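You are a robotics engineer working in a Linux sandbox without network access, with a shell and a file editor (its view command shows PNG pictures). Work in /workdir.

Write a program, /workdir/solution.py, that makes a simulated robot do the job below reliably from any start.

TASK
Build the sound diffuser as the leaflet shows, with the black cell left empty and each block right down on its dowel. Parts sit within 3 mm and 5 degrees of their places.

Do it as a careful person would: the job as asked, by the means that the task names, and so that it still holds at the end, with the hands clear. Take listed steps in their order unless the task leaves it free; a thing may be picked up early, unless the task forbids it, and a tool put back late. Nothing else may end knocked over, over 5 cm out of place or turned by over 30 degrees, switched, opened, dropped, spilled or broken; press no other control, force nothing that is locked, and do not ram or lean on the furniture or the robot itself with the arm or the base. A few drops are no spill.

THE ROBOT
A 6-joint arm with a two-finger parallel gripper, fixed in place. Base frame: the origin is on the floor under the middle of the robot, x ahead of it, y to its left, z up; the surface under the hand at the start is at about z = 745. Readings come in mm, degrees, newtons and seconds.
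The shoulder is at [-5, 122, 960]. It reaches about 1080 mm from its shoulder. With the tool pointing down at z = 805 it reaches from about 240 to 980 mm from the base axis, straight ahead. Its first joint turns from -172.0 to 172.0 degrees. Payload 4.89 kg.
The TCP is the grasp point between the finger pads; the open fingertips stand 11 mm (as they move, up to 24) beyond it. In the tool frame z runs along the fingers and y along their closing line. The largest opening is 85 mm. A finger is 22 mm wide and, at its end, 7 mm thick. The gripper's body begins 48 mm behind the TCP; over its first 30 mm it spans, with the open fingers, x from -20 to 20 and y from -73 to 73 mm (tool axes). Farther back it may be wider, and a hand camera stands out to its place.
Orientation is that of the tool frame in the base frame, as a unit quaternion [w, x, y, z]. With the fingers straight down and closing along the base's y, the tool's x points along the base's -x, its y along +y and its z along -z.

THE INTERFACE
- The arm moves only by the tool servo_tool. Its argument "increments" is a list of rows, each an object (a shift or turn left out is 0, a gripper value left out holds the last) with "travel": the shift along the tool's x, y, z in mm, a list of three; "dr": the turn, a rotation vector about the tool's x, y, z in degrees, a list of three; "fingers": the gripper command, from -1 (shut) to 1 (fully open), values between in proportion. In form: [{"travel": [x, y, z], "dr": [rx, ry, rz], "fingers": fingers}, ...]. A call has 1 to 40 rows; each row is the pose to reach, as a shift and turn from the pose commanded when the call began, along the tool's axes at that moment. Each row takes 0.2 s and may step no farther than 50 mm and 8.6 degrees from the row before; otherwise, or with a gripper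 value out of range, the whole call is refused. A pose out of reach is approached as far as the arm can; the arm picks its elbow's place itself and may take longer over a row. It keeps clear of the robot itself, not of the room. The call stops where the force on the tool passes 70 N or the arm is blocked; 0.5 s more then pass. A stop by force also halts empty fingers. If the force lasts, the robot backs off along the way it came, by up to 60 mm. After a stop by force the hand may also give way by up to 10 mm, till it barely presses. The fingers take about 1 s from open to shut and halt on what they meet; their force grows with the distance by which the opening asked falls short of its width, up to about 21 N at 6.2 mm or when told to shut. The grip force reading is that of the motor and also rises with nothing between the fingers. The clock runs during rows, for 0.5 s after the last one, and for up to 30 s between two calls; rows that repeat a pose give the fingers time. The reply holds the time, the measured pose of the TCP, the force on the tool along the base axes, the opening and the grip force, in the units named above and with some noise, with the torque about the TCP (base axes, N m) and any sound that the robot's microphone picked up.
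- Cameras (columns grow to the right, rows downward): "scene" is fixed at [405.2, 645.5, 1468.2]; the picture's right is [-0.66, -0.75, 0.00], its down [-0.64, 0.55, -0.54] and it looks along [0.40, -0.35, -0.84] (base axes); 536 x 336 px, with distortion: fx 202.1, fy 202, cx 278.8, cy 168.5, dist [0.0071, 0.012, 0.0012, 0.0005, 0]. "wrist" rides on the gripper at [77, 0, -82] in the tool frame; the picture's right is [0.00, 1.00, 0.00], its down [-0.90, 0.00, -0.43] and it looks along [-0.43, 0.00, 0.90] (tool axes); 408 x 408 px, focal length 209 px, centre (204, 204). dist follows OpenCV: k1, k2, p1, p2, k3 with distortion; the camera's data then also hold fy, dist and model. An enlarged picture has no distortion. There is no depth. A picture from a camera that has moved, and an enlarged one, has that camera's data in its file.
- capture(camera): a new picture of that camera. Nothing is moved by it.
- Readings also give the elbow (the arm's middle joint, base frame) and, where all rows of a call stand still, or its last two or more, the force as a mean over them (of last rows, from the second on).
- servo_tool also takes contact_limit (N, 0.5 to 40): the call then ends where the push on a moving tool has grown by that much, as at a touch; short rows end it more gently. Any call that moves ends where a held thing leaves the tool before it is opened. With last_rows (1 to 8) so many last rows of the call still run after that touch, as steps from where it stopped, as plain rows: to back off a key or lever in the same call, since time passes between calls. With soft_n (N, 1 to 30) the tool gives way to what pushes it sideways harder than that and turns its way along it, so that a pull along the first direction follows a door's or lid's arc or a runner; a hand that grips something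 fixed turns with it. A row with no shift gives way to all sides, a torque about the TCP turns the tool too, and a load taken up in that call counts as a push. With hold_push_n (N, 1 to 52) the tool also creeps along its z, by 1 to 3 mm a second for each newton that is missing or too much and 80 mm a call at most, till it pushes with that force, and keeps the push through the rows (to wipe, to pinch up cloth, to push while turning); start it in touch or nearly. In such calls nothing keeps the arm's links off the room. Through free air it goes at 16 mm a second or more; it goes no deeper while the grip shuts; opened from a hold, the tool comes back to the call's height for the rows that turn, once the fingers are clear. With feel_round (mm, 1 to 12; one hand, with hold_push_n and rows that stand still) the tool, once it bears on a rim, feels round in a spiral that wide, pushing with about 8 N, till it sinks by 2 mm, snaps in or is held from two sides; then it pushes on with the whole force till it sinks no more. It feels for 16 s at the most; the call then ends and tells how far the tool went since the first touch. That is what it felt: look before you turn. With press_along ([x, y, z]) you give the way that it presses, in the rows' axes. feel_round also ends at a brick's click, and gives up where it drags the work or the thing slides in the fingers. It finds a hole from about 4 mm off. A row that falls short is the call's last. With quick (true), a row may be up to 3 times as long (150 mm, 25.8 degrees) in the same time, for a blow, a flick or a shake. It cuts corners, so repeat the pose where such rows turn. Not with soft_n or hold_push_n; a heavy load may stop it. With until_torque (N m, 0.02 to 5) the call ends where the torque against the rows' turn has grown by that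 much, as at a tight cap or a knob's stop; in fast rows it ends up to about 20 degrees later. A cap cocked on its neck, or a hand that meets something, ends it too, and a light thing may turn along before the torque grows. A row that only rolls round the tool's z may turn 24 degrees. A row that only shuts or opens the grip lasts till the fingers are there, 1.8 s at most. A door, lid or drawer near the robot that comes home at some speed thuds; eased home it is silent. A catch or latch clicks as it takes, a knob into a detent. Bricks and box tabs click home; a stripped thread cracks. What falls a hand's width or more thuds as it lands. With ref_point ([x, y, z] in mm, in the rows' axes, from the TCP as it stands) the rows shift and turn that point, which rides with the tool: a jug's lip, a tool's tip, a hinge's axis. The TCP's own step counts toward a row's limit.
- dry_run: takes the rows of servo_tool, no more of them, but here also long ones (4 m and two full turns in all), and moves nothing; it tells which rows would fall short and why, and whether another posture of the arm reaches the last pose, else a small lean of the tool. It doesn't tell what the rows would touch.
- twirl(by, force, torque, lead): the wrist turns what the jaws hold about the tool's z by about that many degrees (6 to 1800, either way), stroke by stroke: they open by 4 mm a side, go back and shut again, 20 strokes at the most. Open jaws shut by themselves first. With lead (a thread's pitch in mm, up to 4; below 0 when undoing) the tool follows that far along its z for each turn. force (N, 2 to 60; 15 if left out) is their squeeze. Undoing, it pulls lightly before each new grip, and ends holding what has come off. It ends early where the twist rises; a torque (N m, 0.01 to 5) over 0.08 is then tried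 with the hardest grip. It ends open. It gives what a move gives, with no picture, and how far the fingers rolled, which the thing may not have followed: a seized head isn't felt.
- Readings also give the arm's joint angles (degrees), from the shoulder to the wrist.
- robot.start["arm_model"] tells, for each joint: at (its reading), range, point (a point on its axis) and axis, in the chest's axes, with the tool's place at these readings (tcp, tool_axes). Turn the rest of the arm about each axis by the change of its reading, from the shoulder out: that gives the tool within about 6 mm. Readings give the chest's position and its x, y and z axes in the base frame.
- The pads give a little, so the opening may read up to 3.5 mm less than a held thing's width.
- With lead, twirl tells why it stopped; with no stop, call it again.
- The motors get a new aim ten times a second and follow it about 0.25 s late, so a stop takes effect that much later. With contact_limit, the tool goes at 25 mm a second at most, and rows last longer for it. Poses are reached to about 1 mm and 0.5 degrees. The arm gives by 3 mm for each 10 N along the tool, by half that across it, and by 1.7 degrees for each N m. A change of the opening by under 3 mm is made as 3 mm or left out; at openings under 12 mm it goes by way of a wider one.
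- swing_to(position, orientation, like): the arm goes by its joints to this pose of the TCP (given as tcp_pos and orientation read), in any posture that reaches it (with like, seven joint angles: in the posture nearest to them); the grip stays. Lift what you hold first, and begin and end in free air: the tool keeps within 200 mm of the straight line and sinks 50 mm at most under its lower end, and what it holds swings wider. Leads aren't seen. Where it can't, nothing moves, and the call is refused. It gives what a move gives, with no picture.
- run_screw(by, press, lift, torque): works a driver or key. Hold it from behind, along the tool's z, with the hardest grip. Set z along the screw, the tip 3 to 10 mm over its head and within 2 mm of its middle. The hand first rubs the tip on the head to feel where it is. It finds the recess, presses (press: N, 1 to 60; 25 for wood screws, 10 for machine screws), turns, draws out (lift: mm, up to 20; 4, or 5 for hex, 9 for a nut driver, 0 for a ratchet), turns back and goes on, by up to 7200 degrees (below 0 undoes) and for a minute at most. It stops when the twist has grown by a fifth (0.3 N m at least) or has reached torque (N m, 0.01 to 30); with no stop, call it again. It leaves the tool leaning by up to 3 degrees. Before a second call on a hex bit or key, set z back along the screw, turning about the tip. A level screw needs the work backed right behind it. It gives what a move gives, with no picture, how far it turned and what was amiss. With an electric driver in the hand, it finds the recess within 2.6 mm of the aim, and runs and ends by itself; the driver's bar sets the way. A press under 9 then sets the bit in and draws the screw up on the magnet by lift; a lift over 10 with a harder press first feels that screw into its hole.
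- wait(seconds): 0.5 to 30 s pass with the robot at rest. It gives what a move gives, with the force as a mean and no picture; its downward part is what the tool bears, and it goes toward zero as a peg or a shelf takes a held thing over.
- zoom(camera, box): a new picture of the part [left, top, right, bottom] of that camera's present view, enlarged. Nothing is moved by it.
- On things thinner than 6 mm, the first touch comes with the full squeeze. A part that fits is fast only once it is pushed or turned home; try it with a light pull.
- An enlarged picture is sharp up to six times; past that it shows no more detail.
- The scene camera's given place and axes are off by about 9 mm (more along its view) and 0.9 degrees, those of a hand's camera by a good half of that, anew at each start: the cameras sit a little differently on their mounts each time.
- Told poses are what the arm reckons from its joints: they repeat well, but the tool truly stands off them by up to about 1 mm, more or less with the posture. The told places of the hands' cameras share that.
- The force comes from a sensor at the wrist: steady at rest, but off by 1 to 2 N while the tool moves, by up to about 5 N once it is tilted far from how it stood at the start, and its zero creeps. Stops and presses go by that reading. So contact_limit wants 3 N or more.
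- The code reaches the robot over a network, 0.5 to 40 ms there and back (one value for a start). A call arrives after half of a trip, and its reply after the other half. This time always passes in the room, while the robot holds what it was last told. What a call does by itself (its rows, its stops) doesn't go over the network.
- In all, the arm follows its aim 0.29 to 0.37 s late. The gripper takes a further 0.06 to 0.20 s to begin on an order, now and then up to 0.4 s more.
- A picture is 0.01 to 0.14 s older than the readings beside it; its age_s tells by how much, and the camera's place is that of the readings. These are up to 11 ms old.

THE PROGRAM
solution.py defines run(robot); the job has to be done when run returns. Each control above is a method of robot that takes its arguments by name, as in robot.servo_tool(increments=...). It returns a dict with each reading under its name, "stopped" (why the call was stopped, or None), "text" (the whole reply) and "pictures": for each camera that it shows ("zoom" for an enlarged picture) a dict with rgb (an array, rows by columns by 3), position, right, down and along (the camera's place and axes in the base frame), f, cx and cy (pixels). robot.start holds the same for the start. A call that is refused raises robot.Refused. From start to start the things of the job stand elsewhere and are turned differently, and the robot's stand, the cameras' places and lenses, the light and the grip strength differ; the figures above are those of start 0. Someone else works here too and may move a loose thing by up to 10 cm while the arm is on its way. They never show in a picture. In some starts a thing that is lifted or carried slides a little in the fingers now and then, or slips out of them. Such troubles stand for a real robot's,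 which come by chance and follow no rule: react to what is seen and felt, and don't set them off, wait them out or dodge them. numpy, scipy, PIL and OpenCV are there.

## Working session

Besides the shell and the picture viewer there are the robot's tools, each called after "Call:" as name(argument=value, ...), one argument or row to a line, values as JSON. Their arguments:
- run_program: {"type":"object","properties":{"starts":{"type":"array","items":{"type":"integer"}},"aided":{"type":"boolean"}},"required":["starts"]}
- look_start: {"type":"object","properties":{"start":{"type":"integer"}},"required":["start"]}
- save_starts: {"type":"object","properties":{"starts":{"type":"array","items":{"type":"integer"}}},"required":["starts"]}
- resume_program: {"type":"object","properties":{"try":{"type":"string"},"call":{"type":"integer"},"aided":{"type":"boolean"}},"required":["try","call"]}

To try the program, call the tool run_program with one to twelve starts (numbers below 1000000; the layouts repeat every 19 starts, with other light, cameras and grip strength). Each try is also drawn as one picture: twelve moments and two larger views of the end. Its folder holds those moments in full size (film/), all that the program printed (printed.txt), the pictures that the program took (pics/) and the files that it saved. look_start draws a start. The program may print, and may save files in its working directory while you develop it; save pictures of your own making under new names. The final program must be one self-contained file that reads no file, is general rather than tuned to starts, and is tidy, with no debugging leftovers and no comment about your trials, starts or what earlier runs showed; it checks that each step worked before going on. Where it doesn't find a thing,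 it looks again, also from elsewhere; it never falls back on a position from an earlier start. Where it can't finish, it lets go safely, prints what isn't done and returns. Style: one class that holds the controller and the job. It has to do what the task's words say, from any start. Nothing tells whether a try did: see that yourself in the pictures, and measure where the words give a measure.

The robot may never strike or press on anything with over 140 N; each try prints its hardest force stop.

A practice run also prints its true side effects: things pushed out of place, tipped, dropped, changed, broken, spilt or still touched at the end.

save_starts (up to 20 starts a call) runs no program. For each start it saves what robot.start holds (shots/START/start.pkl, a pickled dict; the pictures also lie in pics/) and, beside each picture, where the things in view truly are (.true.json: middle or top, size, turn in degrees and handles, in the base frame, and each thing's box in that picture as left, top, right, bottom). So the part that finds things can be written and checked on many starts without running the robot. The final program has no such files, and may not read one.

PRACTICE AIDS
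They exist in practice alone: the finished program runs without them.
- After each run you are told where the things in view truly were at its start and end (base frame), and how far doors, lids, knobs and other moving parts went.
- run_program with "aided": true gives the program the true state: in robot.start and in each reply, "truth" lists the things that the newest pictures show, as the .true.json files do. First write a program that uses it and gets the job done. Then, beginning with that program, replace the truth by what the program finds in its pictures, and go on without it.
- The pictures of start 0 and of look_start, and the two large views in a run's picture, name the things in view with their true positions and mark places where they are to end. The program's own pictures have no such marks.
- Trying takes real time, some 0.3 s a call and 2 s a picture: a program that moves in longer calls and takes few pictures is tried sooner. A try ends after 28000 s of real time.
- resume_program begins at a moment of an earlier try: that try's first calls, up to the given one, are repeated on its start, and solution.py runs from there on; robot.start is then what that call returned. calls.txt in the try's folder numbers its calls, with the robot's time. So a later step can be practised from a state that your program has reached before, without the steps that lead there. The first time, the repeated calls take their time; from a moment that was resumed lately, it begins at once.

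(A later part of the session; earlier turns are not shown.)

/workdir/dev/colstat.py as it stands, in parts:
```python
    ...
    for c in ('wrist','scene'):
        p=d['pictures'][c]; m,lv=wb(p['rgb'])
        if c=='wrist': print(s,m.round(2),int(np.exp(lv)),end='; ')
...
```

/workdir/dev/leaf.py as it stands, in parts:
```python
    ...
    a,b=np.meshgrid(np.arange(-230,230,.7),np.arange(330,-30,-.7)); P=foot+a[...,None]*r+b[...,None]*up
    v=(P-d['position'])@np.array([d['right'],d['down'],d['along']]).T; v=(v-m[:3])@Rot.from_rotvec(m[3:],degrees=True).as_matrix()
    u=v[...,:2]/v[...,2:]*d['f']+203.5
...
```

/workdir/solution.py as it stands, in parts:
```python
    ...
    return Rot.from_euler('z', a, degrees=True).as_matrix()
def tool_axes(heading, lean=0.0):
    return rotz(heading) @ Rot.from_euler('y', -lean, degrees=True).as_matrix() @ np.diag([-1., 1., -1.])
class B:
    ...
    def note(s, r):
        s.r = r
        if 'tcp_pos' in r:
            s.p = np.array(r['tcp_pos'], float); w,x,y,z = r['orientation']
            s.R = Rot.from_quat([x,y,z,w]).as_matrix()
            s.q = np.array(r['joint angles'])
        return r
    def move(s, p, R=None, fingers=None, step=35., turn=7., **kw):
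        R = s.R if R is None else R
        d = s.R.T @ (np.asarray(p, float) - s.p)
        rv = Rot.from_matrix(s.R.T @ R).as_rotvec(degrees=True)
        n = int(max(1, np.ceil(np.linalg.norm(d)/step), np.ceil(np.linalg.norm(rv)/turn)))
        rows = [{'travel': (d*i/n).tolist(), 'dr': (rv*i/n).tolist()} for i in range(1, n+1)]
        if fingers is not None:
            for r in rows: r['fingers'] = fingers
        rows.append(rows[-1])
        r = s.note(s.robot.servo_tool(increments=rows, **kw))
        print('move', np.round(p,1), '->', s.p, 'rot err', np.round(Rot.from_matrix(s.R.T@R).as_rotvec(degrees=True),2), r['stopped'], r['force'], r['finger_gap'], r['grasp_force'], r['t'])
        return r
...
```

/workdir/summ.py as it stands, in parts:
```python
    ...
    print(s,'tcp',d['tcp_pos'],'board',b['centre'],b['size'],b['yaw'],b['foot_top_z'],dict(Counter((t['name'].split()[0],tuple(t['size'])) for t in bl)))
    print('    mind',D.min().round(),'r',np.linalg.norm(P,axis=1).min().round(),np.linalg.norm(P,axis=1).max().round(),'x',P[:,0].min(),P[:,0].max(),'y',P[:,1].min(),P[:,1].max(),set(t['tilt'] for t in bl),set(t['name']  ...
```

View /workdir/pics/m.png

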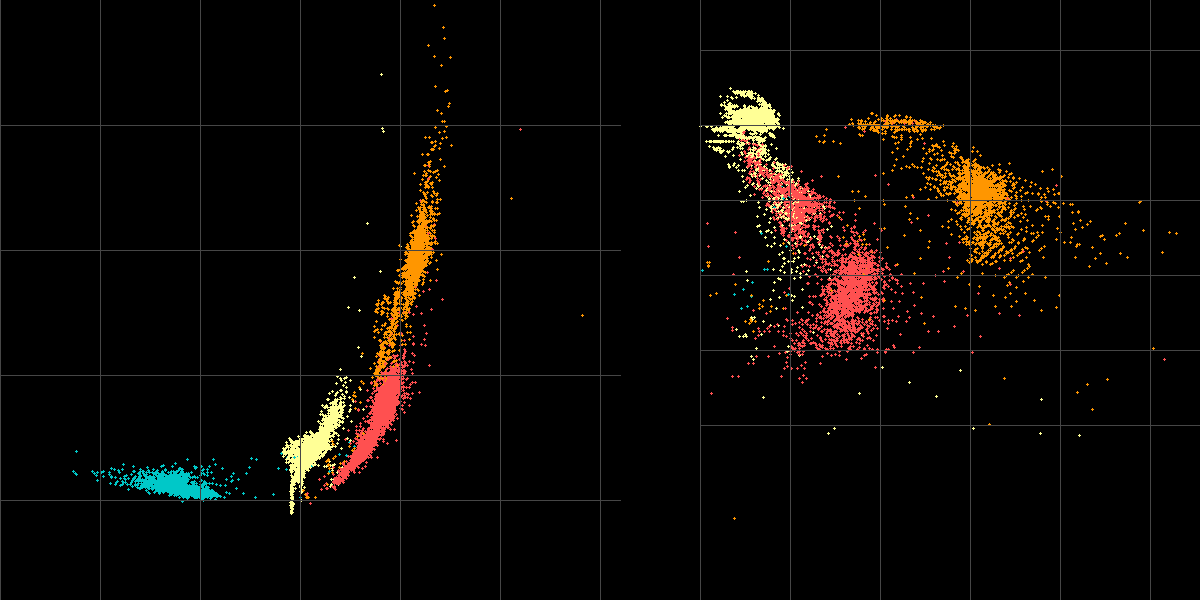

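View /workdir/pics/m1.png

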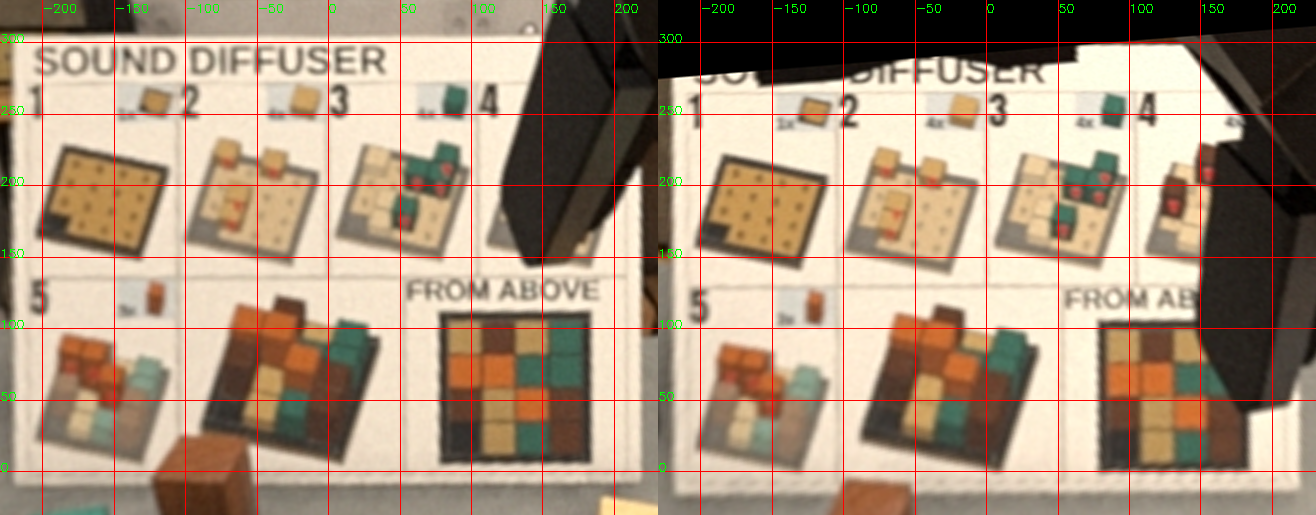

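```bash
cd /workdir; cat > main.py <<'E'
"""Builds the sound diffuser: reads the leaflet's map and sets each block on its dowel.

Lengths are in mm and angles in degrees. A pose is a 4 x 4 matrix in the base frame. A set of
boxes is a pair: their poses, and their half sizes followed by a rounding radius.
"""
import itertools
from types import SimpleNamespace

import cv2
import numpy as np
from scipy.spatial.transform import Rotation

# The blocks, in the order of the leaflet's steps: cream, teal, brown and orange.
NAMES = ('short', 'medium', 'long', 'longest')
LENGTHS = (30.0, 52.0, 74.0, 96.0)
WIDTH = 40.0
BLACK = -1

# The board; heights count from the table.
TABLE = 745.0
PITCH = 41.0
RIM_INNER, RIM_OUTER = 82.5, 94.5
PLATE_TOP, RIM_TOP, DOWEL_TOP = 15.0, 25.0, 29.0
CELLS = list(itertools.product(range(4), repeat=2))

# The leaflet's card and the map on it, from the middle of the card's foot.
CARD_WIDTH, CARD_HEIGHT, CARD_LEAN = 440.0, 306.0, 30.0
MAP_MIDDLE, MAP_SIZE = (130.0, 67.0), 104.0

OPEN = 85.0
RELEASE = 49.0
UP = np.array([0.0, 0.0, 1.0])


def pose(position=(0, 0, 0), turn=(0, 0, 0)):
    result = np.eye(4)
    result[:3, :3] = cv2.Rodrigues(np.radians(np.array(turn, float)))[0]
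    result[:3, 3] = position
    return result


def tool_pose(position, heading, lean=0.0):
    """The tool pointing down, its camera facing the heading, its tip leaning that way."""
    return pose(position, (0, 0, heading)) @ pose(turn=(0, 180 - lean, 0))


def shifted(frame, by):
    return pose(by) @ frame


def nudged(frame, by):
    """The frame shifted by by[:3] and turned about its own origin by by[3:], in base axes."""
    result = pose(turn=by[3:]) @ frame
    result[:3, 3] = frame[:3, 3] + by[:3]
    return result


def difference(goal, frame):
    """The nudge that takes the frame to the goal."""
    turn = Rotation.from_matrix(goal[:3, :3] @ frame[:3, :3].T).as_rotvec(degrees=True)
    return np.r_[goal[:3, 3] - frame[:3, 3], turn]


def transform(frame, points):
    return np.asarray(points, float) @ frame[:3, :3].T + frame[:3, 3]


def bearing(vector):
    return float(np.degrees(np.arctan2(vector[1], vector[0])))


def unit(vectors):
    return vectors / (np.linalg.norm(vectors, axis=-1, keepdims=True) + 1e-9)


def ramp(values, zero, one):
    return np.clip((values - zero) / (one - zero), 0, 1)


def boxes(frame, *spans):
    """Boxes that lie along the frame's axes, each as (x from, x to, y from, y to, z from, z to)."""
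    spans = np.array(spans, float).reshape(-1, 3, 2)
    frames = np.tile(frame, (len(spans), 1, 1))
    frames[:, :3, 3] = transform(frame, spans.mean(2))
    return frames, np.c_[abs(spans[..., 1] - spans[..., 0]) / 2, np.zeros(len(spans))]


def rod(start, end, radius):
    along = unit(end - start)
    side = unit(np.cross(along, np.eye(3)[abs(along).argmin()]))
    frame = np.eye(4)
    frame[:3] = np.c_[along, side, np.cross(along, side), (start + end) / 2]
    return frame[None], np.array([[np.linalg.norm(end - start) / 2, 0, 0, radius]])


def joined(sets):
    sets = [(np.zeros((0, 4, 4)), np.zeros((0, 4)))] + list(sets)
    return np.concatenate([s[0] for s in sets]), np.concatenate([s[1] for s in sets])


def lowest(solid):
    frames, sizes = solid
    return float((frames[:, 2, 3] - (abs(frames[:, 2, :3]) * sizes[:, :3]).sum(1)).min())


def gap(first, second, enough=25.0):
    """The least distance between two sets of boxes, by separating axes; below 0 they overlap."""
    (frames_a, sizes_a), (frames_b, sizes_b) = first, second
    apart = frames_b[None, :, :3, 3] - frames_a[:, None, :3, 3]
    bound_a = np.linalg.norm(sizes_a[:, :3], axis=1) + sizes_a[:, 3]
    bound_b = np.linalg.norm(sizes_b[:, :3], axis=1) + sizes_b[:, 3]
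    i, j = np.nonzero(np.linalg.norm(apart, axis=2) - bound_a[:, None] - bound_b < enough)
    if not len(i):
        return enough
    a, b = frames_a[i, :3, :3], frames_b[j, :3, :3]
    rows_a, rows_b = a.transpose(0, 2, 1), b.transpose(0, 2, 1)
    crossed = np.cross(rows_a[:, :, None], rows_b[:, None]).reshape(-1, 9, 3)
    crossed = np.where(np.linalg.norm(crossed, axis=2, keepdims=True) > 1e-3, unit(crossed),
                       rows_a[:, :1])
    axes = np.concatenate([rows_a, rows_b, crossed], axis=1)
    spaces = (abs(axes @ apart[i, j, :, None]) - abs(axes @ a) @ sizes_a[i, :3, None]
              - abs(axes @ b) @ sizes_b[j, :3, None])
    return float(min(enough, (spaces.max((1, 2)) - sizes_a[i, 3] - sizes_b[j, 3]).min()))


def hidden(eye, points, solid, margin=1.0):
    """Which of the points have one of the boxes between them and the eye."""
    frames, sizes = solid
    if not len(frames) or not len(points):
        return np.zeros(len(points), bool)
    start = (eye - frames[:, :3, 3])[:, None] @ frames[:, :3, :3]
    way = (points - eye) @ frames[:, :3, :3] + 1e-9
    half = sizes[:, None, :3] + margin
    low, high = (-half - start) / way, (half - start) / way
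    enter, leave = np.minimum(low, high).max(2), np.maximum(low, high).min(2)
    return ((enter < leave) & (enter > 0) & (enter < 1)).any(0)


def sample(image, pixels):
    grid = np.asarray(pixels, np.float32).reshape(-1, pixels.shape[-2], 2)
    values = cv2.remap(image, grid, None, cv2.INTER_LINEAR, borderMode=cv2.BORDER_REPLICATE)
    return values.reshape(pixels.shape[:-1] + image.shape[2:])


def half_size(kind):
    return np.array([WIDTH, WIDTH, LENGTHS[kind]]) / 2


def block_box(kind, frame):
    return frame[None], np.r_[half_size(kind), 0][None]


def fingertip(opening):
    """How far the fingertips stand beyond the TCP; they swing on links as they shut."""
    return float(np.sqrt(57.5 ** 2 - (opening / 2 - 5.7) ** 2)) - 33.2


def finger_boxes(tool, opening):
    inner, tip = opening / 2, fingertip(opening)
    spans = [(-20, 20, -73, 73, -103, -48)]
    for side in (-1, 1):
        for wide, near, far, top, bottom in ((11.5, 0, 7.5, 39, 0), (8, 0, 15, 42, 6.5),
                                             (14, -2, 21, 48, 38), (16, -8, 36, 65, 44)):
            spans.append((-wide, wide, side * (inner + near), side * (inner + far),
                          tip - top, tip - bottom))
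    return boxes(tool, *spans)


def hand_boxes(tool, opening):
    """The fingers, the gripper's neck, the housing on its back, the camera and its bracket."""
    return joined([finger_boxes(tool, opening),
                   boxes(tool, (-39, 39, -39, 39, -170, -103), (-57, -32, -19, 19, -131, -86),
                         (64, 107, -20, 20, -124, -76), (38, 70, -10, 10, -135, -108))])


class DiffuserBuilder:
    """The controller and the job."""

    def __init__(self, robot):
        self.robot = robot
        self.note(robot.start)
        self.aim = self.tool.copy()
        self.measure_arm(robot.start)
        self.mount_error = np.eye(4)
        self.tint = None
        self.table = TABLE
        self.board = None
        self.black_cell = None
        self.leaflet = None
        self.pattern = None
        self.loose = []
        self.placed = {}
        self.held = None
        self.spots = []

    # ---------------------------------------------------------------- the arm

    def note(self, reply):
        w, x, y, z = reply['orientation']
        self.tool = pose(reply['tcp_pos'], Rotation.from_quat([x, y, z, w]).as_rotvec(degrees=True))
        self.opening = float(reply['finger_gap'])

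    def measure_arm(self, start):
        """Takes the links' lengths and the camera's mount from the start's readings."""
        model = start['arm_model']
        chest = np.array(start['chest position'])
        base, shoulder, _, elbow, first, second, third = np.array(model['point']) + chest
        across = np.array(model['axis'][1])
        tool = pose(np.array(model['tcp']) + chest,
                    Rotation.from_matrix(np.array(model['tool_axes']).T).as_rotvec(degrees=True))
        self.arm = SimpleNamespace(
            base=base, offset=(second - base) @ across,
            upper=np.linalg.norm(np.cross(elbow - shoulder, across)),
            fore=np.linalg.norm(np.cross(first - elbow, across)),
            wrist=(third - second) @ unit(np.cross(tool[:3, 2], across)),
            hand=(tool[:3, 3] - second) @ tool[:3, 2])
        self.mount = np.linalg.inv(tool) @ self.told_pose(start['pictures']['wrist'])

    def posture(self, tool, least_bend=18.0):
        """The arm's joints for a tool pose, or None where that is out of easy reach."""
        arm = self.arm
        centre = tool[:3, 3] - arm.hand * tool[:3, 2]
        out = centre - arm.base
        radius = np.hypot(out[0], out[1])
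        if radius < 2 * abs(arm.offset):
            return None
        swing = np.arctan2(out[1], out[0]) - np.arcsin(arm.offset / radius)
        ahead = np.array([np.cos(swing), np.sin(swing), 0])
        across = np.array([-ahead[1], ahead[0], 0])
        link = unit(np.cross(tool[:3, 2], across))
        wrist = centre - arm.wrist * link - arm.offset * across
        far, high = (wrist - arm.base) @ ahead, wrist[2] - arm.base[2]
        cosine = (far ** 2 + high ** 2 - arm.upper ** 2 - arm.fore ** 2) / (2 * arm.upper * arm.fore)
        roll = bearing([-link @ tool[:3, 0], link @ tool[:3, 1] * -1])
        if not -0.85 < cosine < np.cos(np.radians(least_bend)) or abs(roll) > 190 - least_bend:
            return None
        bend = np.arccos(cosine)
        lean = np.arctan2(far, high) - np.arctan2(arm.fore * np.sin(bend), arm.upper + arm.fore * cosine)
        elbow = arm.base + arm.upper * (np.sin(lean) * ahead + np.cos(lean) * UP)
        return SimpleNamespace(heading=np.degrees(swing) - roll, roll=roll, elbow=elbow, wrist=wrist,
                               centre=centre, link=link, across=across)

    def arm_boxes(self, tool, joints):
        knuckle = joints.wrist + self.arm.offset * joints.across
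        return joined([rod(joints.elbow, joints.wrist, 45),
                       rod(joints.wrist - 25 * joints.across, knuckle, 44),
                       rod(knuckle - 25 * joints.link, joints.centre, 44),
                       rod(joints.centre - 25 * tool[:3, 2], tool[:3, 3] - 150 * tool[:3, 2], 42)])

    def within_reach(self, tool):
        """The pose, drawn toward the robot as far as is needed to reach it."""
        inward = unit((self.arm.base - tool[:3, 3]) * (1, 1, 0))
        for by in range(0, 400, 10):
            if self.posture(shifted(tool, inward * by)):
                return shifted(tool, inward * by)
        return None

    def servo(self, path, opening=None, touch=None):
        """Runs through the poses, a row each. Tells whether nothing stopped the arm."""
        path = list(path)
        while path:
            rows = []
            for frame in path[:40]:
                step = difference(np.linalg.inv(self.aim) @ frame, np.eye(4))
                if np.linalg.norm(step[3:]) > 160:
                    break
                rows.append({'travel': step[:3].tolist(), 'dr': step[3:].tolist()})
                if opening is not None:
                    rows[-1]['fingers'] = float(np.clip(2 * opening / OPEN - 1, -1, 1))
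            options = {} if touch is None else {'contact_limit': touch}
            reply = self.robot.servo_tool(increments=rows, **options)
            self.note(reply)
            self.track_aim([self.aim] + path[:len(rows)], bool(reply['stopped']))
            if reply['stopped']:
                return False
            path = path[len(rows):]
        return True

    def track_aim(self, path, stopped):
        """Keeps the pose that is commanded, from which the next call's rows count."""
        aim = path[-1]
        if stopped:
            between = [nudged(a, difference(b, a) * share) for a, b in zip(path, path[1:])
                       for share in np.linspace(0, 1, 9)]
            aim = min(between, key=lambda frame: np.linalg.norm(difference(self.tool, frame)))
        error = difference(self.tool, aim)
        near = np.linalg.norm(error[:3]) < 2.0 and np.linalg.norm(error[3:]) < 1.0
        self.aim = nudged(aim, error * (0.25 if near else 1.0))

    def leg(self, start, goal, step=32.0, gentle=True):
        """Poses along a straight line, turning the way that the wrist's range allows."""
        first, last = self.posture(start, 0), self.posture(goal, 0)
        spin = last.heading - first.heading if first and last else 0.0
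        rest = difference(nudged(goal, np.r_[0, 0, 0, 0, 0, -spin]), start)
        turn = np.hypot(abs(spin) + abs(rest[5]), np.linalg.norm(rest[3:5]))
        count = max(np.linalg.norm(rest[:3]) / step, turn / 7.5, 1e-3)
        if gentle:
            rows = np.arange(int(np.ceil(count + 1.2)))
            weights = np.minimum(1, 0.35 * (1 + np.minimum(rows, rows[::-1])))
            weights = np.r_[weights, [0.35] * int(np.ceil(max(0, count - weights.sum()) / 0.35))]
        else:
            weights = np.ones(int(np.ceil(count)))
        return [nudged(nudged(start, rest * share), np.r_[0, 0, 0, 0, 0, spin * share])
                for share in np.cumsum(weights) / weights.sum()]

    def line(self, goal, step=32.0, opening=None, touch=None):
        return self.servo(self.leg(self.aim, goal, step, touch is None), opening, touch)

    def set_fingers(self, opening):
        for _ in range(3):
            self.servo([self.aim], opening)
            if opening == 0 or abs(self.opening - opening) < 3.5:
                break

    # ---------------------------------------------------------------- keeping clear

    def board_boxes(self):
        spans = [(-RIM_OUTER, RIM_OUTER, -RIM_OUTER, RIM_OUTER, 0, PLATE_TOP)]
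        for side in (-1, 1):
            spans.append((side * RIM_INNER, side * RIM_OUTER, -RIM_OUTER, RIM_OUTER, 0, RIM_TOP))
            spans.append((-RIM_OUTER, RIM_OUTER, side * RIM_INNER, side * RIM_OUTER, 0, RIM_TOP))
        for cell in CELLS:
            if cell != self.black_cell and cell not in self.placed:
                x, y = (np.array(cell) - 1.5) * PITCH
                spans.append((x - 4, x + 4, y - 4, y + 4, PLATE_TOP, DOWEL_TOP))
        return boxes(self.board, *spans)

    def placed_boxes(self, but=None):
        return joined(block_box(kind, self.seat(cell, kind))
                      for cell, kind in self.placed.items() if cell != but)

    def loose_boxes(self, but=()):
        return joined(block_box(block.kind, block.pose) for block in self.loose
                      if not any(block is other for other in but))

    def leaflet_boxes(self, margin=0.0):
        if self.leaflet is None:
            return joined([])
        side = CARD_WIDTH / 2 + margin
        return joined([boxes(self.leaflet, (-side, side, 0, 170, 0, 20)),
                       boxes(self.leaflet @ pose(turn=(90 - CARD_LEAN, 0, 0)),
                             (-side, side, 0, CARD_HEIGHT + margin, -60, margin))])

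    def obstacles(self, but=()):
        if self.board is None:
            return joined([])
        return joined([self.board_boxes(), self.placed_boxes(), self.loose_boxes(but),
                       self.leaflet_boxes(8.0)])

    def seat(self, cell, kind):
        """The pose of a block that is right down in the cell."""
        x, y = (np.array(cell) - 1.5) * PITCH
        return self.board @ pose((x, y, PLATE_TOP + LENGTHS[kind] / 2))

    def moving_boxes(self, tool, opening, load):
        parts = [hand_boxes(tool, opening)]
        if load is not None:
            parts.append(block_box(load.kind, tool @ load.grip))
        return joined(parts)

    def clearance(self, path, opening, obstacles, load=None, least_bend=18.0):
        """The room that the arm, the hand and its load have along the poses."""
        parts, room, last = [], np.inf, None
        for tool in path:
            joints = self.posture(tool, least_bend)
            if joints is None or (last and abs(joints.roll - last.roll) > 90):
                return -np.inf
            last = joints
            parts += [self.arm_boxes(tool, joints), self.moving_boxes(tool, opening, load)]
            room = min(room, lowest(hand_boxes(tool, opening)) - self.table)
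        return min(room, gap(joined(parts), obstacles))

    def route(self, goal, opening):
        """A way to the goal: up, across above everything that is loose, and down."""
        obstacles = self.obstacles()
        ends = (self.aim, goal)
        rooms = [self.clearance([end], opening, obstacles, self.held, 5.0) for end in ends]
        if rooms[1] < 0.5:
            return None
        step = 32.0 if self.held is None else 26.0
        if np.linalg.norm(difference(goal, self.aim) * (1, 1, 0, 1, 1, 1)) < 25:
            direct = self.leg(self.aim, goal, step)
            if self.clearance(direct, opening, obstacles, self.held, 10.0) >= min(*rooms, 4) - 0.5:
                return direct
        ceiling = self.table + (max(LENGTHS) + 20 if self.leaflet is not None else 330)
        floors = [end[2, 3] + max(0, ceiling - lowest(self.moving_boxes(end, opening, self.held)))
                  for end in ends]
        for wanted in (14.0, 6.0):
            for extra in (0, 20, 50, 100, 160, 230, 300):
                tops = [self.within_reach(shifted(end, UP * (max(floor, min(floors) + extra) - end[2, 3])))
                        for end, floor in zip(ends, floors)]
                if tops[0] is None or tops[1] is None:
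                    continue
                for detour in self.detours(*tops):
                    corners = [self.aim, tops[0], *detour, tops[1], goal]
                    legs = [self.leg(a, b, step) if np.linalg.norm(difference(b, a)) > 0.5 else []
                            for a, b in zip(corners, corners[1:])]
                    needs = ([min(rooms[0], 4) - 0.5] + [min(wanted, *rooms) - 0.5] * (len(legs) - 2)
                             + [min(rooms[1], 4) - 0.5])
                    if all(not leg or self.clearance(leg, opening, obstacles, self.held, 10.0) >= need
                           for leg, need in zip(legs, needs)):
                        return sum(legs, []) or [goal]
        return None

    def detours(self, start, goal):
        """Ways across: straight, round the robot, or bowed out from the leaflet."""
        yield []
        middle = self.leg(start, goal, 10.0, False)
        middle = middle[len(middle) // 2]
        ways = [unit((middle[:3, 3] - self.arm.base) * (1, 1, 0))]
        if self.leaflet is not None:
            ways.append(-self.leaflet[:3, 1])
        for way in ways:
            corner = self.within_reach(shifted(middle, 110 * way))
            if corner is not None:
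                yield [corner]

    def travel(self, goal, opening=None):
        """Goes to the goal, with the given opening if the hand is empty. Tells whether it got there."""
        path = self.route(goal, WIDTH if self.held else max(opening, self.opening))
        if path is None:
            return False
        if not self.servo(path, None if self.held else opening):
            return False
        return np.linalg.norm(difference(goal, self.tool)) < 4

    # ---------------------------------------------------------------- pictures

    @staticmethod
    def told_pose(picture):
        axes = np.array([picture['right'], picture['down'], picture['along']]).T
        return pose(picture['position'], Rotation.from_matrix(axes).as_rotvec(degrees=True))

    def develop(self, picture, on_hand=True):
        """A view: the picture with its camera, and how much each pixel is of each block's colour."""
        rgb = np.asarray(picture['rgb'], np.float32)
        lens = np.array([[picture['f'], 0, picture['cx'] - 0.5],
                         [0, picture.get('fy', picture['f']), picture['cy'] - 0.5], [0, 0, 1]])
        if picture.get('dist') is not None:
            rgb = cv2.undistort(rgb, lens, np.array(picture['dist'], float))
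        smooth = cv2.GaussianBlur(rgb, (0, 0), 0.9)
        logs = np.log(smooth + 4)
        tint = self.tint if on_hand and self.tint is not None else self.grey_of(smooth[::3, ::3])
        logs = logs - tint.astype(np.float32)
        red, yellow, light = logs[..., 0] - logs[..., 1], logs[..., 1] - logs[..., 2], logs.mean(2)
        lit = ramp(smooth.max(2), 14, 24)
        neutral = ramp(np.hypot(red, yellow), 0.16, 0.08)
        bright = light[(neutral > 0.5) & (light > np.log(70))]
        level = np.median(bright) if len(bright) > 500 else np.log(130)
        reddish = ramp(red - 0.45 * yellow, 0.07, 0.13)
        warm = reddish * ramp(red, 0.1, 0.18) * lit
        vivid = ramp(yellow + 0.2 * ramp(smooth[..., 0], 200, 240), 0.54, 0.66)
        cream = (1 - reddish) * ramp(yellow, 0.06, 0.15) * ramp(red, -0.25, -0.15) * ramp(light, 3.3, 3.7)
        teal = ramp(-red, 0.15, 0.3) * ramp(abs(yellow - 0.08), 0.35, 0.25) * lit
        cream = np.maximum(cream, ramp(smooth[..., 1], 238, 248))
        told = self.told_pose(picture)
        tool = told @ np.linalg.inv(self.mount)
        return SimpleNamespace(
            told=told, on_hand=on_hand, lens=lens, tool=tool, rgb=cv2.GaussianBlur(rgb, (0, 0), 0.6),
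            fingers=finger_boxes(tool, self.opening) if on_hand else joined([]),
            red=red, yellow=yellow, light=light, neutral=neutral,
            dark=ramp(light - level, -0.35, -0.65) * ramp(np.hypot(red, yellow), 0.45, 0.3),
            colours=[cream, teal, warm * (1 - vivid), warm * vivid])

    @staticmethod
    def grey_of(pixels):
        """The colour cast, as the tint of the commonest near-grey among the pixels."""
        pixels = pixels.reshape(-1, 3)
        logs = np.log(pixels[(pixels.min(1) > 50) & (pixels.max(1) < 235)] + 4)
        tints = logs - logs.mean(1, keepdims=True)
        tint = np.zeros(3)
        for radius in (0.25, 0.15, 0.08, 0.05):
            near = tints[np.linalg.norm(tints - tint, axis=1) < radius]
            if len(near):
                tint = np.median(near, axis=0)
        return tint

    def look(self, at=None, radius=None):
        """A picture from the hand, enlarged round a point if one is given."""
        if at is None:
            return self.develop(self.robot.capture(camera='wrist')['pictures']['wrist'])
        plain = self.robot.start['pictures']['wrist']
        size = plain['rgb'].shape[0]
        x, y, depth = transform(np.linalg.inv(self.tool @ self.mount @ self.mount_error), at)
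        half = float(np.clip(plain['f'] * radius / depth, size / 12, size / 2 - 1))
        u, v = np.clip(np.array([x, y]) * plain['f'] / depth + size / 2, half, size - half).tolist()
        reply = self.robot.zoom(camera='wrist', box=[u - half, v - half, u + half, v + half])
        return self.develop(reply['pictures']['zoom'])

    def camera(self, view):
        return view.told @ self.mount_error if view.on_hand else view.told

    def project(self, view, points):
        """The points' pixels and depths."""
        camera = self.camera(view)
        seen = (points - camera[:3, 3]) @ camera[:3, :3] @ view.lens.T
        depth = np.maximum(seen[..., 2], 1.0)
        return seen[..., :2] / depth[..., None], depth

    def visible(self, view, points, screens):
        pixels, depth = self.project(view, points)
        inside = (depth > 20) & (pixels > 3).all(1) & (pixels < np.array(view.red.shape[::-1]) - 4).all(1)
        return inside & ~hidden(self.camera(view)[:3, 3], points, joined([view.fingers, screens]))

    def flatten(self, view, image, height, corner, step, count):
        """The image as it falls on a level plane, on a square grid that begins at the corner."""
        camera = self.camera(view)
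        plane = np.c_[(step, 0, 0), (0, step, 0), np.r_[corner, height] - camera[:3, 3]]
        mapping = view.lens @ camera[:3, :3].T @ plane
        flat = cv2.warpPerspective(image, mapping, (count, count),
                                   flags=cv2.INTER_LINEAR | cv2.WARP_INVERSE_MAP)
        index = np.arange(count)
        return flat * (mapping[2, 0] * index + mapping[2, 1] * index[:, None] + mapping[2, 2] > 20)

    def trace(self, view, image, edges, reach):
        """Finds each edge point in the picture, across its edge and within reach of where it should be.

        A plain image has to fall off toward the edge's outside; in colour any step will do.
        """
        points, along, outward = edges
        pixels, depth = self.project(view, points)
        normals = unit(self.project(view, points + along)[0] - pixels)[:, ::-1] * (1, -1)
        normals *= np.sign(((self.project(view, points + outward)[0] - pixels) * normals).sum(1))[:, None]
        span = max(2.0, reach * view.lens[0, 0] / np.median(depth))
        offsets = np.arange(-np.ceil(2 * span) - 2, np.ceil(2 * span) + 3) / 2
        profile = sample(image, pixels[:, None] + normals[:, None] * offsets[:, None])
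        slope = (profile[:, :-4] + profile[:, 1:-3] - profile[:, 3:-1] - profile[:, 4:]) / 3
        offsets = offsets[2:-2]
        slope, least = (np.linalg.norm(slope, axis=2), 3.0) if image.ndim == 3 else (slope, 0.05)
        peaks = (slope[:, 1:-1] >= slope[:, :-2]) & (slope[:, 1:-1] > slope[:, 2:])
        best = (slope[:, 1:-1] * peaks * np.exp(-0.5 * (offsets[1:-1] / span) ** 2)).argmax(1)
        rows = np.arange(len(best))
        before, peak, after = (slope[rows, best + k] for k in range(3))
        found = peaks[rows, best] & (peak > least)
        offset = offsets[best + 1] + 0.25 * (after - before) / np.maximum(2 * peak - before - after, 1e-6)
        return np.where(found, offset, 0.0), normals, found

    def fit(self, views, frame, outline, spread, stages, calibrate=False):
        """Moves a thing's pose until its edges lie on those in the views.

        outline(view, frame) gives the edges in sight. spread is how far the pose may be off, along and
        about its own axes. A stage is a reach and the function that picks the view's image for it.
        Returns the pose and the share of the edge points that agree with it.
        """
        firm = 1 / np.r_[spread, (8, 8, 8, 1.5, 1.5, 1.5) if calibrate else [1e-6] * 6] ** 2
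        total, share = np.zeros(12), 0.0
        for reach, image_of in stages:
            rows, misses, count = [], [], 0
            for view in views:
                edges = outline(view, frame)
                if len(edges[0]) < 4:
                    continue
                offsets, normals, found = self.trace(view, image_of(view), edges, reach)
                camera, points = self.camera(view), edges[0]
                seen = (points - camera[:3, 3]) @ camera[:3, :3]
                pull = np.c_[normals, -(normals * seen[:, :2]).sum(1) / seen[:, 2]]
                pull *= view.lens[0, 0] / seen[:, 2:]
                own = pull @ camera[:3, :3].T @ frame[:3, :3]
                lever = (points - frame[:3, 3]) @ frame[:3, :3]
                rows.append(np.c_[own, np.radians(np.cross(lever, own)),
                                  -pull, -np.radians(np.cross(seen, pull))][found])
                misses.append(offsets[found])
                count += len(found)
            if not count:
                return frame, 0.0
            rows, misses = np.concatenate(rows), np.concatenate(misses)
            step, left = np.zeros(12), misses
            for _ in range(5):
                scale = max(0.5, 1.5 * np.median(abs(left))) if len(left) else 1.0
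                weights = 1 / (1 + (left / scale) ** 2)
                step = np.linalg.solve((rows.T * weights) @ rows + np.diag(firm),
                                       (rows.T * weights) @ misses - firm * total)
                left = misses - rows @ step
            total += step
            frame = frame @ pose(step[:3], step[3:6])
            if calibrate:
                self.mount_error = self.mount_error @ pose(step[6:9], step[9:])
            share = (abs(left) < 1.0).sum() / count
        return frame, share

    def in_sight(self, view, frame, edges, screens):
        """Those of a thing's edge points that the view shows, in the base frame."""
        points, along, outward = (np.concatenate(part) for part in zip(*edges))
        points = transform(frame, points)
        keep = self.visible(view, points, screens)
        return points[keep], along[keep] @ frame[:3, :3].T, outward[keep] @ frame[:3, :3].T

    @staticmethod
    def edge(middle, along, outward, length, count):
        points = middle + np.linspace(-length / 2, length / 2, count)[:, None] * along
        return points, np.tile(along, (count, 1)), np.tile(outward, (count, 1))

    def vantage(self, target, height, turn=0.0, lean=0.0):
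        """A tool pose, so high over the table, that has the target in the clear part of the picture."""
        tool = tool_pose((0, 0, self.table + height), bearing(target - self.arm.base) + turn, lean)
        camera = tool @ self.mount
        ray = camera[:3, :3] @ (0, -0.17, 1)
        hit = camera[:3, 3] + ray * (target[2] - camera[2, 3]) / ray[2]
        return self.within_reach(shifted(tool, target - hit))

    def visit(self, target, height, turn=0.0, lean=0.0):
        goal = self.vantage(target, height, turn, lean)
        return goal is not None and self.travel(goal, OPEN)

    # ---------------------------------------------------------------- the board

    def spot_board(self, view):
        """The likeliest pose of the empty board, a cream square in a dark rim, and how well it matches."""
        step, corner, count = 5.0, np.array([-1250.0, -1250.0]), 500
        cream, dark = (self.flatten(view, image, self.table + 20, corner, step, count).astype(np.float32)
                       for image in (view.colours[0], view.dark))
        x, y = np.meshgrid(*[np.arange(-32, 33) * step] * 2)
        best = (0.0, None)
        for yaw in range(0, 90, 5):
            cos, sin = np.cos(np.radians(yaw)), np.sin(np.radians(yaw))
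            ring = np.maximum(abs(x * cos + y * sin), abs(y * cos - x * sin))
            inner, rim, outer = (np.float32(mask / mask.sum()) for mask in (
                ring < RIM_INNER - 8, (ring > RIM_INNER) & (ring < RIM_OUTER),
                (ring > RIM_OUTER + 10) & (ring < RIM_OUTER + 25)))
            score = (np.maximum(cv2.filter2D(cream, -1, inner - outer), 0)
                     * np.maximum(cv2.filter2D(dark, -1, rim - outer), 0))
            row, column = np.unravel_index(score.argmax(), score.shape)
            if score[row, column] > best[0]:
                middle = np.r_[corner + step * np.array([column, row]), self.table]
                best = (float(score[row, column]), pose(middle, (0, 0, yaw)))
        return best

    def board_outline(self, view, frame):
        """The edges between the board's black parts and what is lighter beside them."""
        eye = transform(np.linalg.inv(frame), self.camera(view)[:3, 3])
        edges = []
        for out in np.array([(1.0, 0, 0), (0, 1, 0), (-1, 0, 0), (0, -1, 0)]):
            along = np.cross(UP, out)
            inner = PLATE_TOP if eye @ out < RIM_INNER else RIM_TOP
            outer = RIM_TOP if eye @ out < RIM_OUTER else PLATE_TOP
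            edges.append(self.edge(out * RIM_INNER + UP * inner, along, out, 150, 30))
            edges.append(self.edge(out * RIM_OUTER + UP * outer, along, -out, 175, 30))
        if self.black_cell is not None:
            middle = np.r_[(np.array(self.black_cell) - 1.5) * PITCH, PLATE_TOP]
            edges = [[part[abs(edge[0] - middle)[:, :2].max(1) > 24] for part in edge] for edge in edges]
            for out in np.array([(1.0, 0, 0), (0, 1, 0), (-1, 0, 0), (0, -1, 0)]):
                if middle @ out < PITCH:
                    edges.append(self.edge(middle + out * WIDTH / 2, np.cross(UP, out), -out, 30, 8))
        screens = [self.placed_boxes(), self.loose_boxes(), self.leaflet_boxes()]
        if self.held:
            screens.append(block_box(self.held.kind, view.tool @ self.held.grip))
        return self.in_sight(view, frame, edges, joined(screens))

    def fit_board(self, views, frame, spread, reaches, calibrate=False):
        stages = [(reach, lambda view: view.rgb.mean(2) / 60) for reach in reaches]
        return self.fit(views, frame, self.board_outline, spread, stages, calibrate)

    def find_board(self):
        """Finds the board in the first pictures, or by looking round, and looks at it from above."""
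        pictures = self.robot.start['pictures']
        guesses = sorted((self.spot_board(self.develop(pictures[name], name == 'wrist'))
                          for name in ('scene', 'wrist')), key=lambda guess: -guess[0])
        targets = [frame[:3, 3] for score, frame in guesses if score > 0.08]
        here = bearing(self.tool[:3, 3] - self.arm.base)
        for turn in sorted(range(-70, 90, 35), key=lambda turn: abs(turn - here)):
            targets.append(transform(pose(turn=(0, 0, turn)), (720, 0, self.table)))
        for target in targets:
            for _ in range(2):
                if not self.visit(target, 370):
                    break
                view = self.look()
                score, frame = self.spot_board(view)
                if score < 0.08:
                    break
                frame, share = self.fit_board([view], frame, (9, 9, 15, 1e-3, 1e-3, 5), (12, 8, 5, 3))
                target = frame[:3, 3]
                if score > 0.3 and share > 0.6 and self.find_black_cell(view, frame):
                    self.board = shifted(frame, UP * (self.table - frame[2, 3]))
                    around = np.array([(x, y, 0) for x in range(-200, 201, 8) for y in range(-200, 201, 8)])
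                    around = transform(frame, around)
                    around = around[self.visible(view, around, self.board_boxes())]
                    self.tint = self.grey_of(sample(view.rgb, self.project(view, around)[0]))
                    return True
        return False

    def find_black_cell(self, view, frame):
        patch = np.array([(x, y, PLATE_TOP) for x in (-10, 10) for y in (-10, 10)])
        points = transform(frame, [patch + np.r_[(np.array(cell) - 1.5) * PITCH, 0] for cell in CELLS])
        if not self.visible(view, points.reshape(-1, 3), joined([])).all():
            return False
        light = sample(view.light, self.project(view, points)[0]).mean(1)
        darkest, second = np.argsort(light)[:2]
        if light[second] - light[darkest] < 0.5:
            return False
        self.black_cell = CELLS[darkest]
        return True

    def calibrate(self):
        """Finds how the camera truly sits on the hand, and the board's place, from views all round."""
        middle = self.board[:3, 3] + UP * PLATE_TOP
        rounds = [(-135, 0, 215), (-90, -18, 240), (-45, 18, 200), (0, -22, 210), (0, 22, 180),
                  (45, 0, 300), (90, 15, 200), (135, -12, 215)]
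        if self.posture(self.aim, 0).roll < 0:
            rounds.reverse()
        views = []
        for extra in (0, 70):
            for turn, lean, height in rounds:
                if any(self.visit(middle, height + extra, turn, lean * share) for share in (1, 0)):
                    views.append(self.look(middle, 150))
            if len(views) < 4:
                continue
            frame, share = self.fit_board(views, self.board, (15, 15, 15, 1e-3, 1e-3, 5),
                                          (14, 10, 7, 4, 2, 1.5, 1), calibrate=True)
            if share > 0.7:
                self.board, self.table = frame, frame[2, 3]
                return True
            self.mount_error = np.eye(4)
        return False

    # ---------------------------------------------------------------- the leaflet

    def spot_map(self, view):
        """Finds the leaflet's map, a dark-framed grid of colours. Returns its corners and its cells."""
        best = None
        blue = view.rgb[..., 2]
        for level in (60, 80, 100, 125, 150, 180):
            for contour in cv2.findContours(np.uint8(blue < level), cv2.RETR_LIST, cv2.CHAIN_APPROX_NONE)[0]:
                area = cv2.contourArea(contour)
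                if area < 300:
                    continue
                hull = cv2.convexHull(contour)
                corners = cv2.approxPolyDP(hull, 0.04 * cv2.arcLength(hull, True), True)
                if len(corners) != 4 or not 0.85 < area / cv2.contourArea(corners) < 1.25:
                    continue
                corners = self.sharpen(contour[:, 0].astype(np.float32), corners[:, 0].astype(float))
                reading = None if corners is None else self.read_map(view, corners)
                if reading and (best is None or reading.doubt < best.doubt):
                    best = reading
        return best

    @staticmethod
    def sharpen(contour, corners):
        """A contour's four corners, clockwise, as the crossings of its straight sides."""
        if cv2.contourArea(corners.astype(np.float32), oriented=True) < 0:
            corners = corners[::-1]
        lines = []
        for start, end in zip(corners, np.roll(corners, -1, 0)):
            length = np.linalg.norm(end - start)
            along = unit(end - start)
            across = np.array([along[1], -along[0]])
            near = (abs((contour - (start + end) / 2) @ along) < 0.4 * length) & (
                abs((contour - start) @ across) < 2 + 0.06 * length)
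            if near.sum() < 4:
                return None
            dx, dy, x, y = cv2.fitLine(contour[near], cv2.DIST_HUBER, 0, 0.01, 0.01).ravel()
            x, y = np.array([x, y]) + 0.5 * across
            lines.append((dy, -dx, dx * y - dy * x))
        crossings = np.cross(np.roll(lines, 1, 0), lines)
        return crossings[:, :2] / crossings[:, 2:] if abs(crossings[:, 2]).min() > 0.1 else None

    def read_map(self, view, corners):
        rim = 4 * RIM_OUTER / (2 * PITCH) / 2
        square = np.float32([(-rim, -rim), (rim, -rim), (rim, rim), (-rim, rim)])
        mapping = cv2.getPerspectiveTransform(square, np.float32(corners))
        patch = np.array(list(itertools.product((-0.2, 0, 0.2), repeat=2)))
        spots = np.array([patch + (column - 1.5, row - 1.5) for row, column in CELLS])
        pixels = cv2.perspectiveTransform(spots, mapping)
        shades = np.stack([sample(image, pixels) for image in (view.red, view.yellow, view.light)], 2)
        red, yellow, light = np.median(shades, axis=1).T
        kinds = np.where(yellow > 0.6, 3, 2)
        kinds[red < 0.1 + 0.45 * yellow] = 0
        kinds[red < -0.15] = 1
        black = (np.hypot(red, yellow) < 0.16) & (light < np.median(light) - 0.2)
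        kinds[black] = BLACK
        doubt = float(shades.std(1).mean())
        if black.sum() != 1 or len(set(kinds)) < 4 or doubt > 0.08:
            return None
        reading = SimpleNamespace(view=view, corners=corners, kinds=kinds.reshape(4, 4), doubt=doubt)
        return reading if self.leaflet_pose(reading)[1] < 12 else None

    def leaflet_pose(self, reading):
        """Where the leaflet stands, from its map's corners, and by how much they miss their places."""
        camera = self.camera(reading.view)
        rays = np.c_[reading.corners, np.ones(4)] @ np.linalg.inv(reading.view.lens).T @ camera[:3, :3].T
        square = np.array([(-1, 1), (1, 1), (1, -1), (-1, -1)]) * MAP_SIZE / 2 + MAP_MIDDLE
        model = transform(pose(turn=(90 - CARD_LEAN, 0, 0)), np.c_[square, np.zeros(4)])
        options = []
        for first in range(4):
            turned = np.roll(rays, first, 0)
            hits = camera[:3, 3] + turned * ((self.table + model[:, 2] - camera[2, 3]) / turned[:, 2])[:, None]
            seen, known = ((points - points.mean(0)) @ (1, 1j, 0) for points in (hits, model))
            frame = pose(turn=(0, 0, np.angle((seen * known.conj()).sum(), deg=True)))
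            frame[:3, 3] = hits.mean(0) - transform(frame, model.mean(0))
            options.append((frame, float(np.linalg.norm(transform(frame, model) - hits, axis=1).mean())))
        return min(options, key=lambda option: option[1])

    def on_board(self, reading):
        """The map's cells, turned so that its black cell is the board's."""
        for quarter in range(4):
            kinds = np.rot90(reading.kinds, quarter)
            if kinds[self.black_cell] == BLACK:
                return {cell: int(kinds[cell]) for cell in CELLS if cell != self.black_cell}
        return None

    def find_leaflet(self):
        """Looks round from above the board until two pictures give the same map. Returns the later."""
        patterns = []
        for height, lean, ahead in ((370, 12, 110), (400, 0, 150), (360, 25, 220)):
            for turn in (0, 60, 130, -60, -130):
                way = transform(pose(turn=(0, 0, bearing(self.board[:3, 3] - self.arm.base) + turn)),
                                (ahead, 0, 0))
                target = self.board[:3, 3] + way
                turn += bearing(self.board[:3, 3] - self.arm.base) - bearing(target - self.arm.base)
                if not self.visit(target, height, turn, lean):
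                    continue
                reading = self.spot_map(self.look())
                if reading is None:
                    continue
                patterns.append(self.on_board(reading))
                card = self.leaflet_pose(reading)[0] @ pose(turn=(90 - CARD_LEAN, 0, 0))
                reading = self.spot_map(self.look(transform(card, np.r_[MAP_MIDDLE, 0]), 130))
                if reading is None:
                    continue
                pattern = self.on_board(reading)
                if pattern is not None and pattern in patterns:
                    self.pattern, self.leaflet = pattern, self.leaflet_pose(reading)[0]
                    return reading
                patterns.append(pattern)
        return None

    # ---------------------------------------------------------------- the blocks

    def block_outline(self, view, frame, kind, screens, inner=True):
        """A block's edges in sight: its silhouette and, if asked, those between two faces."""
        half = half_size(kind) - 0.15
        eye = transform(np.linalg.inv(frame), self.camera(view)[:3, 3])
        axes, edges = np.eye(3), []
        for i, j, k in ((0, 1, 2), (1, 2, 0), (2, 0, 1)):
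            for a, b in itertools.product((-1, 1), repeat=2):
                middle = a * half[i] * axes[i] + b * half[j] * axes[j]
                sight = unit(eye - middle)
                facing = (a * sight[i], b * sight[j])
                if facing[0] * facing[1] < 0 or (inner and min(facing) > 0.2):
                    edges.append(self.edge(middle, axes[k], a * axes[i] + b * axes[j],
                                           2 * half[k] - 8, int(half[k] / 2)))
        return self.in_sight(view, frame, edges, screens)

    def examine(self, view, frame, kind, screens):
        """How much of a block is in sight, of its colour, and bounded by other colours or a sharp edge."""
        half = half_size(kind)
        eye = transform(np.linalg.inv(frame), self.camera(view)[:3, 3])
        grid = np.array(list(itertools.product((-0.72, -0.24, 0.24, 0.72), repeat=2)))
        points, weights = [], []
        for axis in range(3):
            face = np.insert(grid, axis, np.sign(eye[axis]), axis=1) * half
            points.append(face)
            weights.append(np.full(len(face), max(1e-6, abs(eye[axis]) - half[axis]) / half[axis]))
        points, weights = transform(frame, np.concatenate(points)), np.concatenate(weights)
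        seen = self.visible(view, points, screens) * weights / weights.sum()
        edges = self.block_outline(view, frame, kind, screens, inner=False)
        if seen.sum() < 0.05 or len(edges[0]) < 4:
            return SimpleNamespace(seen=0.0, colour=0.0, bounded=0.0)
        image = view.colours[kind]
        colour = sample(image, self.project(view, points)[0]) @ seen / seen.sum()
        offsets, normals, found = self.trace(view, view.rgb, edges, 1.5)
        pixels = self.project(view, edges[0])[0]
        drop = sample(image, pixels - 2.5 * normals) - sample(image, pixels + 2.5 * normals)
        sharp = found & (abs(offsets) < 1.2)
        return SimpleNamespace(seen=seen.sum(), colour=float(colour),
                               bounded=float((sharp * np.where(drop > 0.4, 1, 0.6)).mean()))

    def fit_block(self, views, frame, kind, screens, spread, rough=True):
        if rough:
            frame, _ = self.fit(
                views, frame, lambda view, at: self.block_outline(view, at, kind, screens, inner=False),
                spread, [(reach, lambda view: view.colours[kind]) for reach in (9, 5)])
        return self.fit(views, frame, lambda view, at: self.block_outline(view, at, kind, screens),
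                        spread, [(reach, lambda view: view.rgb) for reach in (3, 1.5, 1)])

    def best_of(self, view, frames, kind, screens):
        """The pose whose silhouette has most of the block's colour inside it and least outside."""
        scores = []
        for frame in frames:
            points, along, outward = self.block_outline(view, frame, kind, screens, inner=False)
            if len(points) < 4:
                scores.append(-np.inf)
                continue
            pixels, depth = self.project(view, points)
            normals = unit(self.project(view, points + along)[0] - pixels)[:, ::-1] * (1, -1)
            normals *= np.sign(((self.project(view, points + outward)[0] - pixels) * normals).sum(1))[:, None]
            normals *= np.maximum(1.5, 3 * view.lens[0, 0] / depth)[:, None]
            scores.append((sample(view.colours[kind], pixels - normals)
                           - sample(view.colours[kind], pixels + normals)).sum())
        return frames[int(np.argmax(scores))]

    def spot_standing(self, view, kind, screens):
        """Places on the table where both the foot and the top of a block show its colour."""
        step, count = 3.0, 400
        corner = self.board[:2, 3] - step * count / 2
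        radius = np.hypot(*np.meshgrid(*[np.arange(-12, 13) * step] * 2))
        disc, ring = (np.float32(mask / mask.sum()) for mask in (radius < 20, (radius > 28) & (radius < 36)))
        flats = [self.flatten(view, view.colours[kind], self.table + height, corner, step, count)
                 .astype(np.float32) for height in (0, LENGTHS[kind])]
        filled = np.minimum(*(cv2.filter2D(flat, -1, disc) for flat in flats))
        around = cv2.filter2D(np.minimum(*flats), -1, ring)
        score = filled - 0.6 * around
        rows, columns = np.nonzero((score >= cv2.dilate(score, np.ones((9, 9)))) & (score > 0.42))
        order = np.argsort(-score[rows, columns])[:40]
        points = np.c_[corner + step * np.c_[columns, rows][order],
                       np.full(len(order), self.table + LENGTHS[kind] / 2)]
        on_board = abs(transform(np.linalg.inv(self.board), points)[:, :2]).max(1) < RIM_OUTER + 12
        points = points[~on_board & self.visible(view, points + UP * LENGTHS[kind] / 2, screens)]
        return zip(score[rows, columns][order], points)

    def see_blocks(self, view):
        """Brings the list of loose blocks up to date with what the view shows."""
        fixed = joined([self.placed_boxes(), self.leaflet_boxes(), self.board_boxes()])
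        eye = self.camera(view)[:3, 3]
        guesses = [(point, kind) for kind in range(len(LENGTHS))
                   for _, point in self.spot_standing(view, kind, fixed)]
        found = []
        for point, kind in sorted(guesses, key=lambda guess: np.linalg.norm(guess[0][:2] - eye[:2])):
            if any(np.linalg.norm(block.pose[:2, 3] - point[:2]) < 30 for block in found):
                continue
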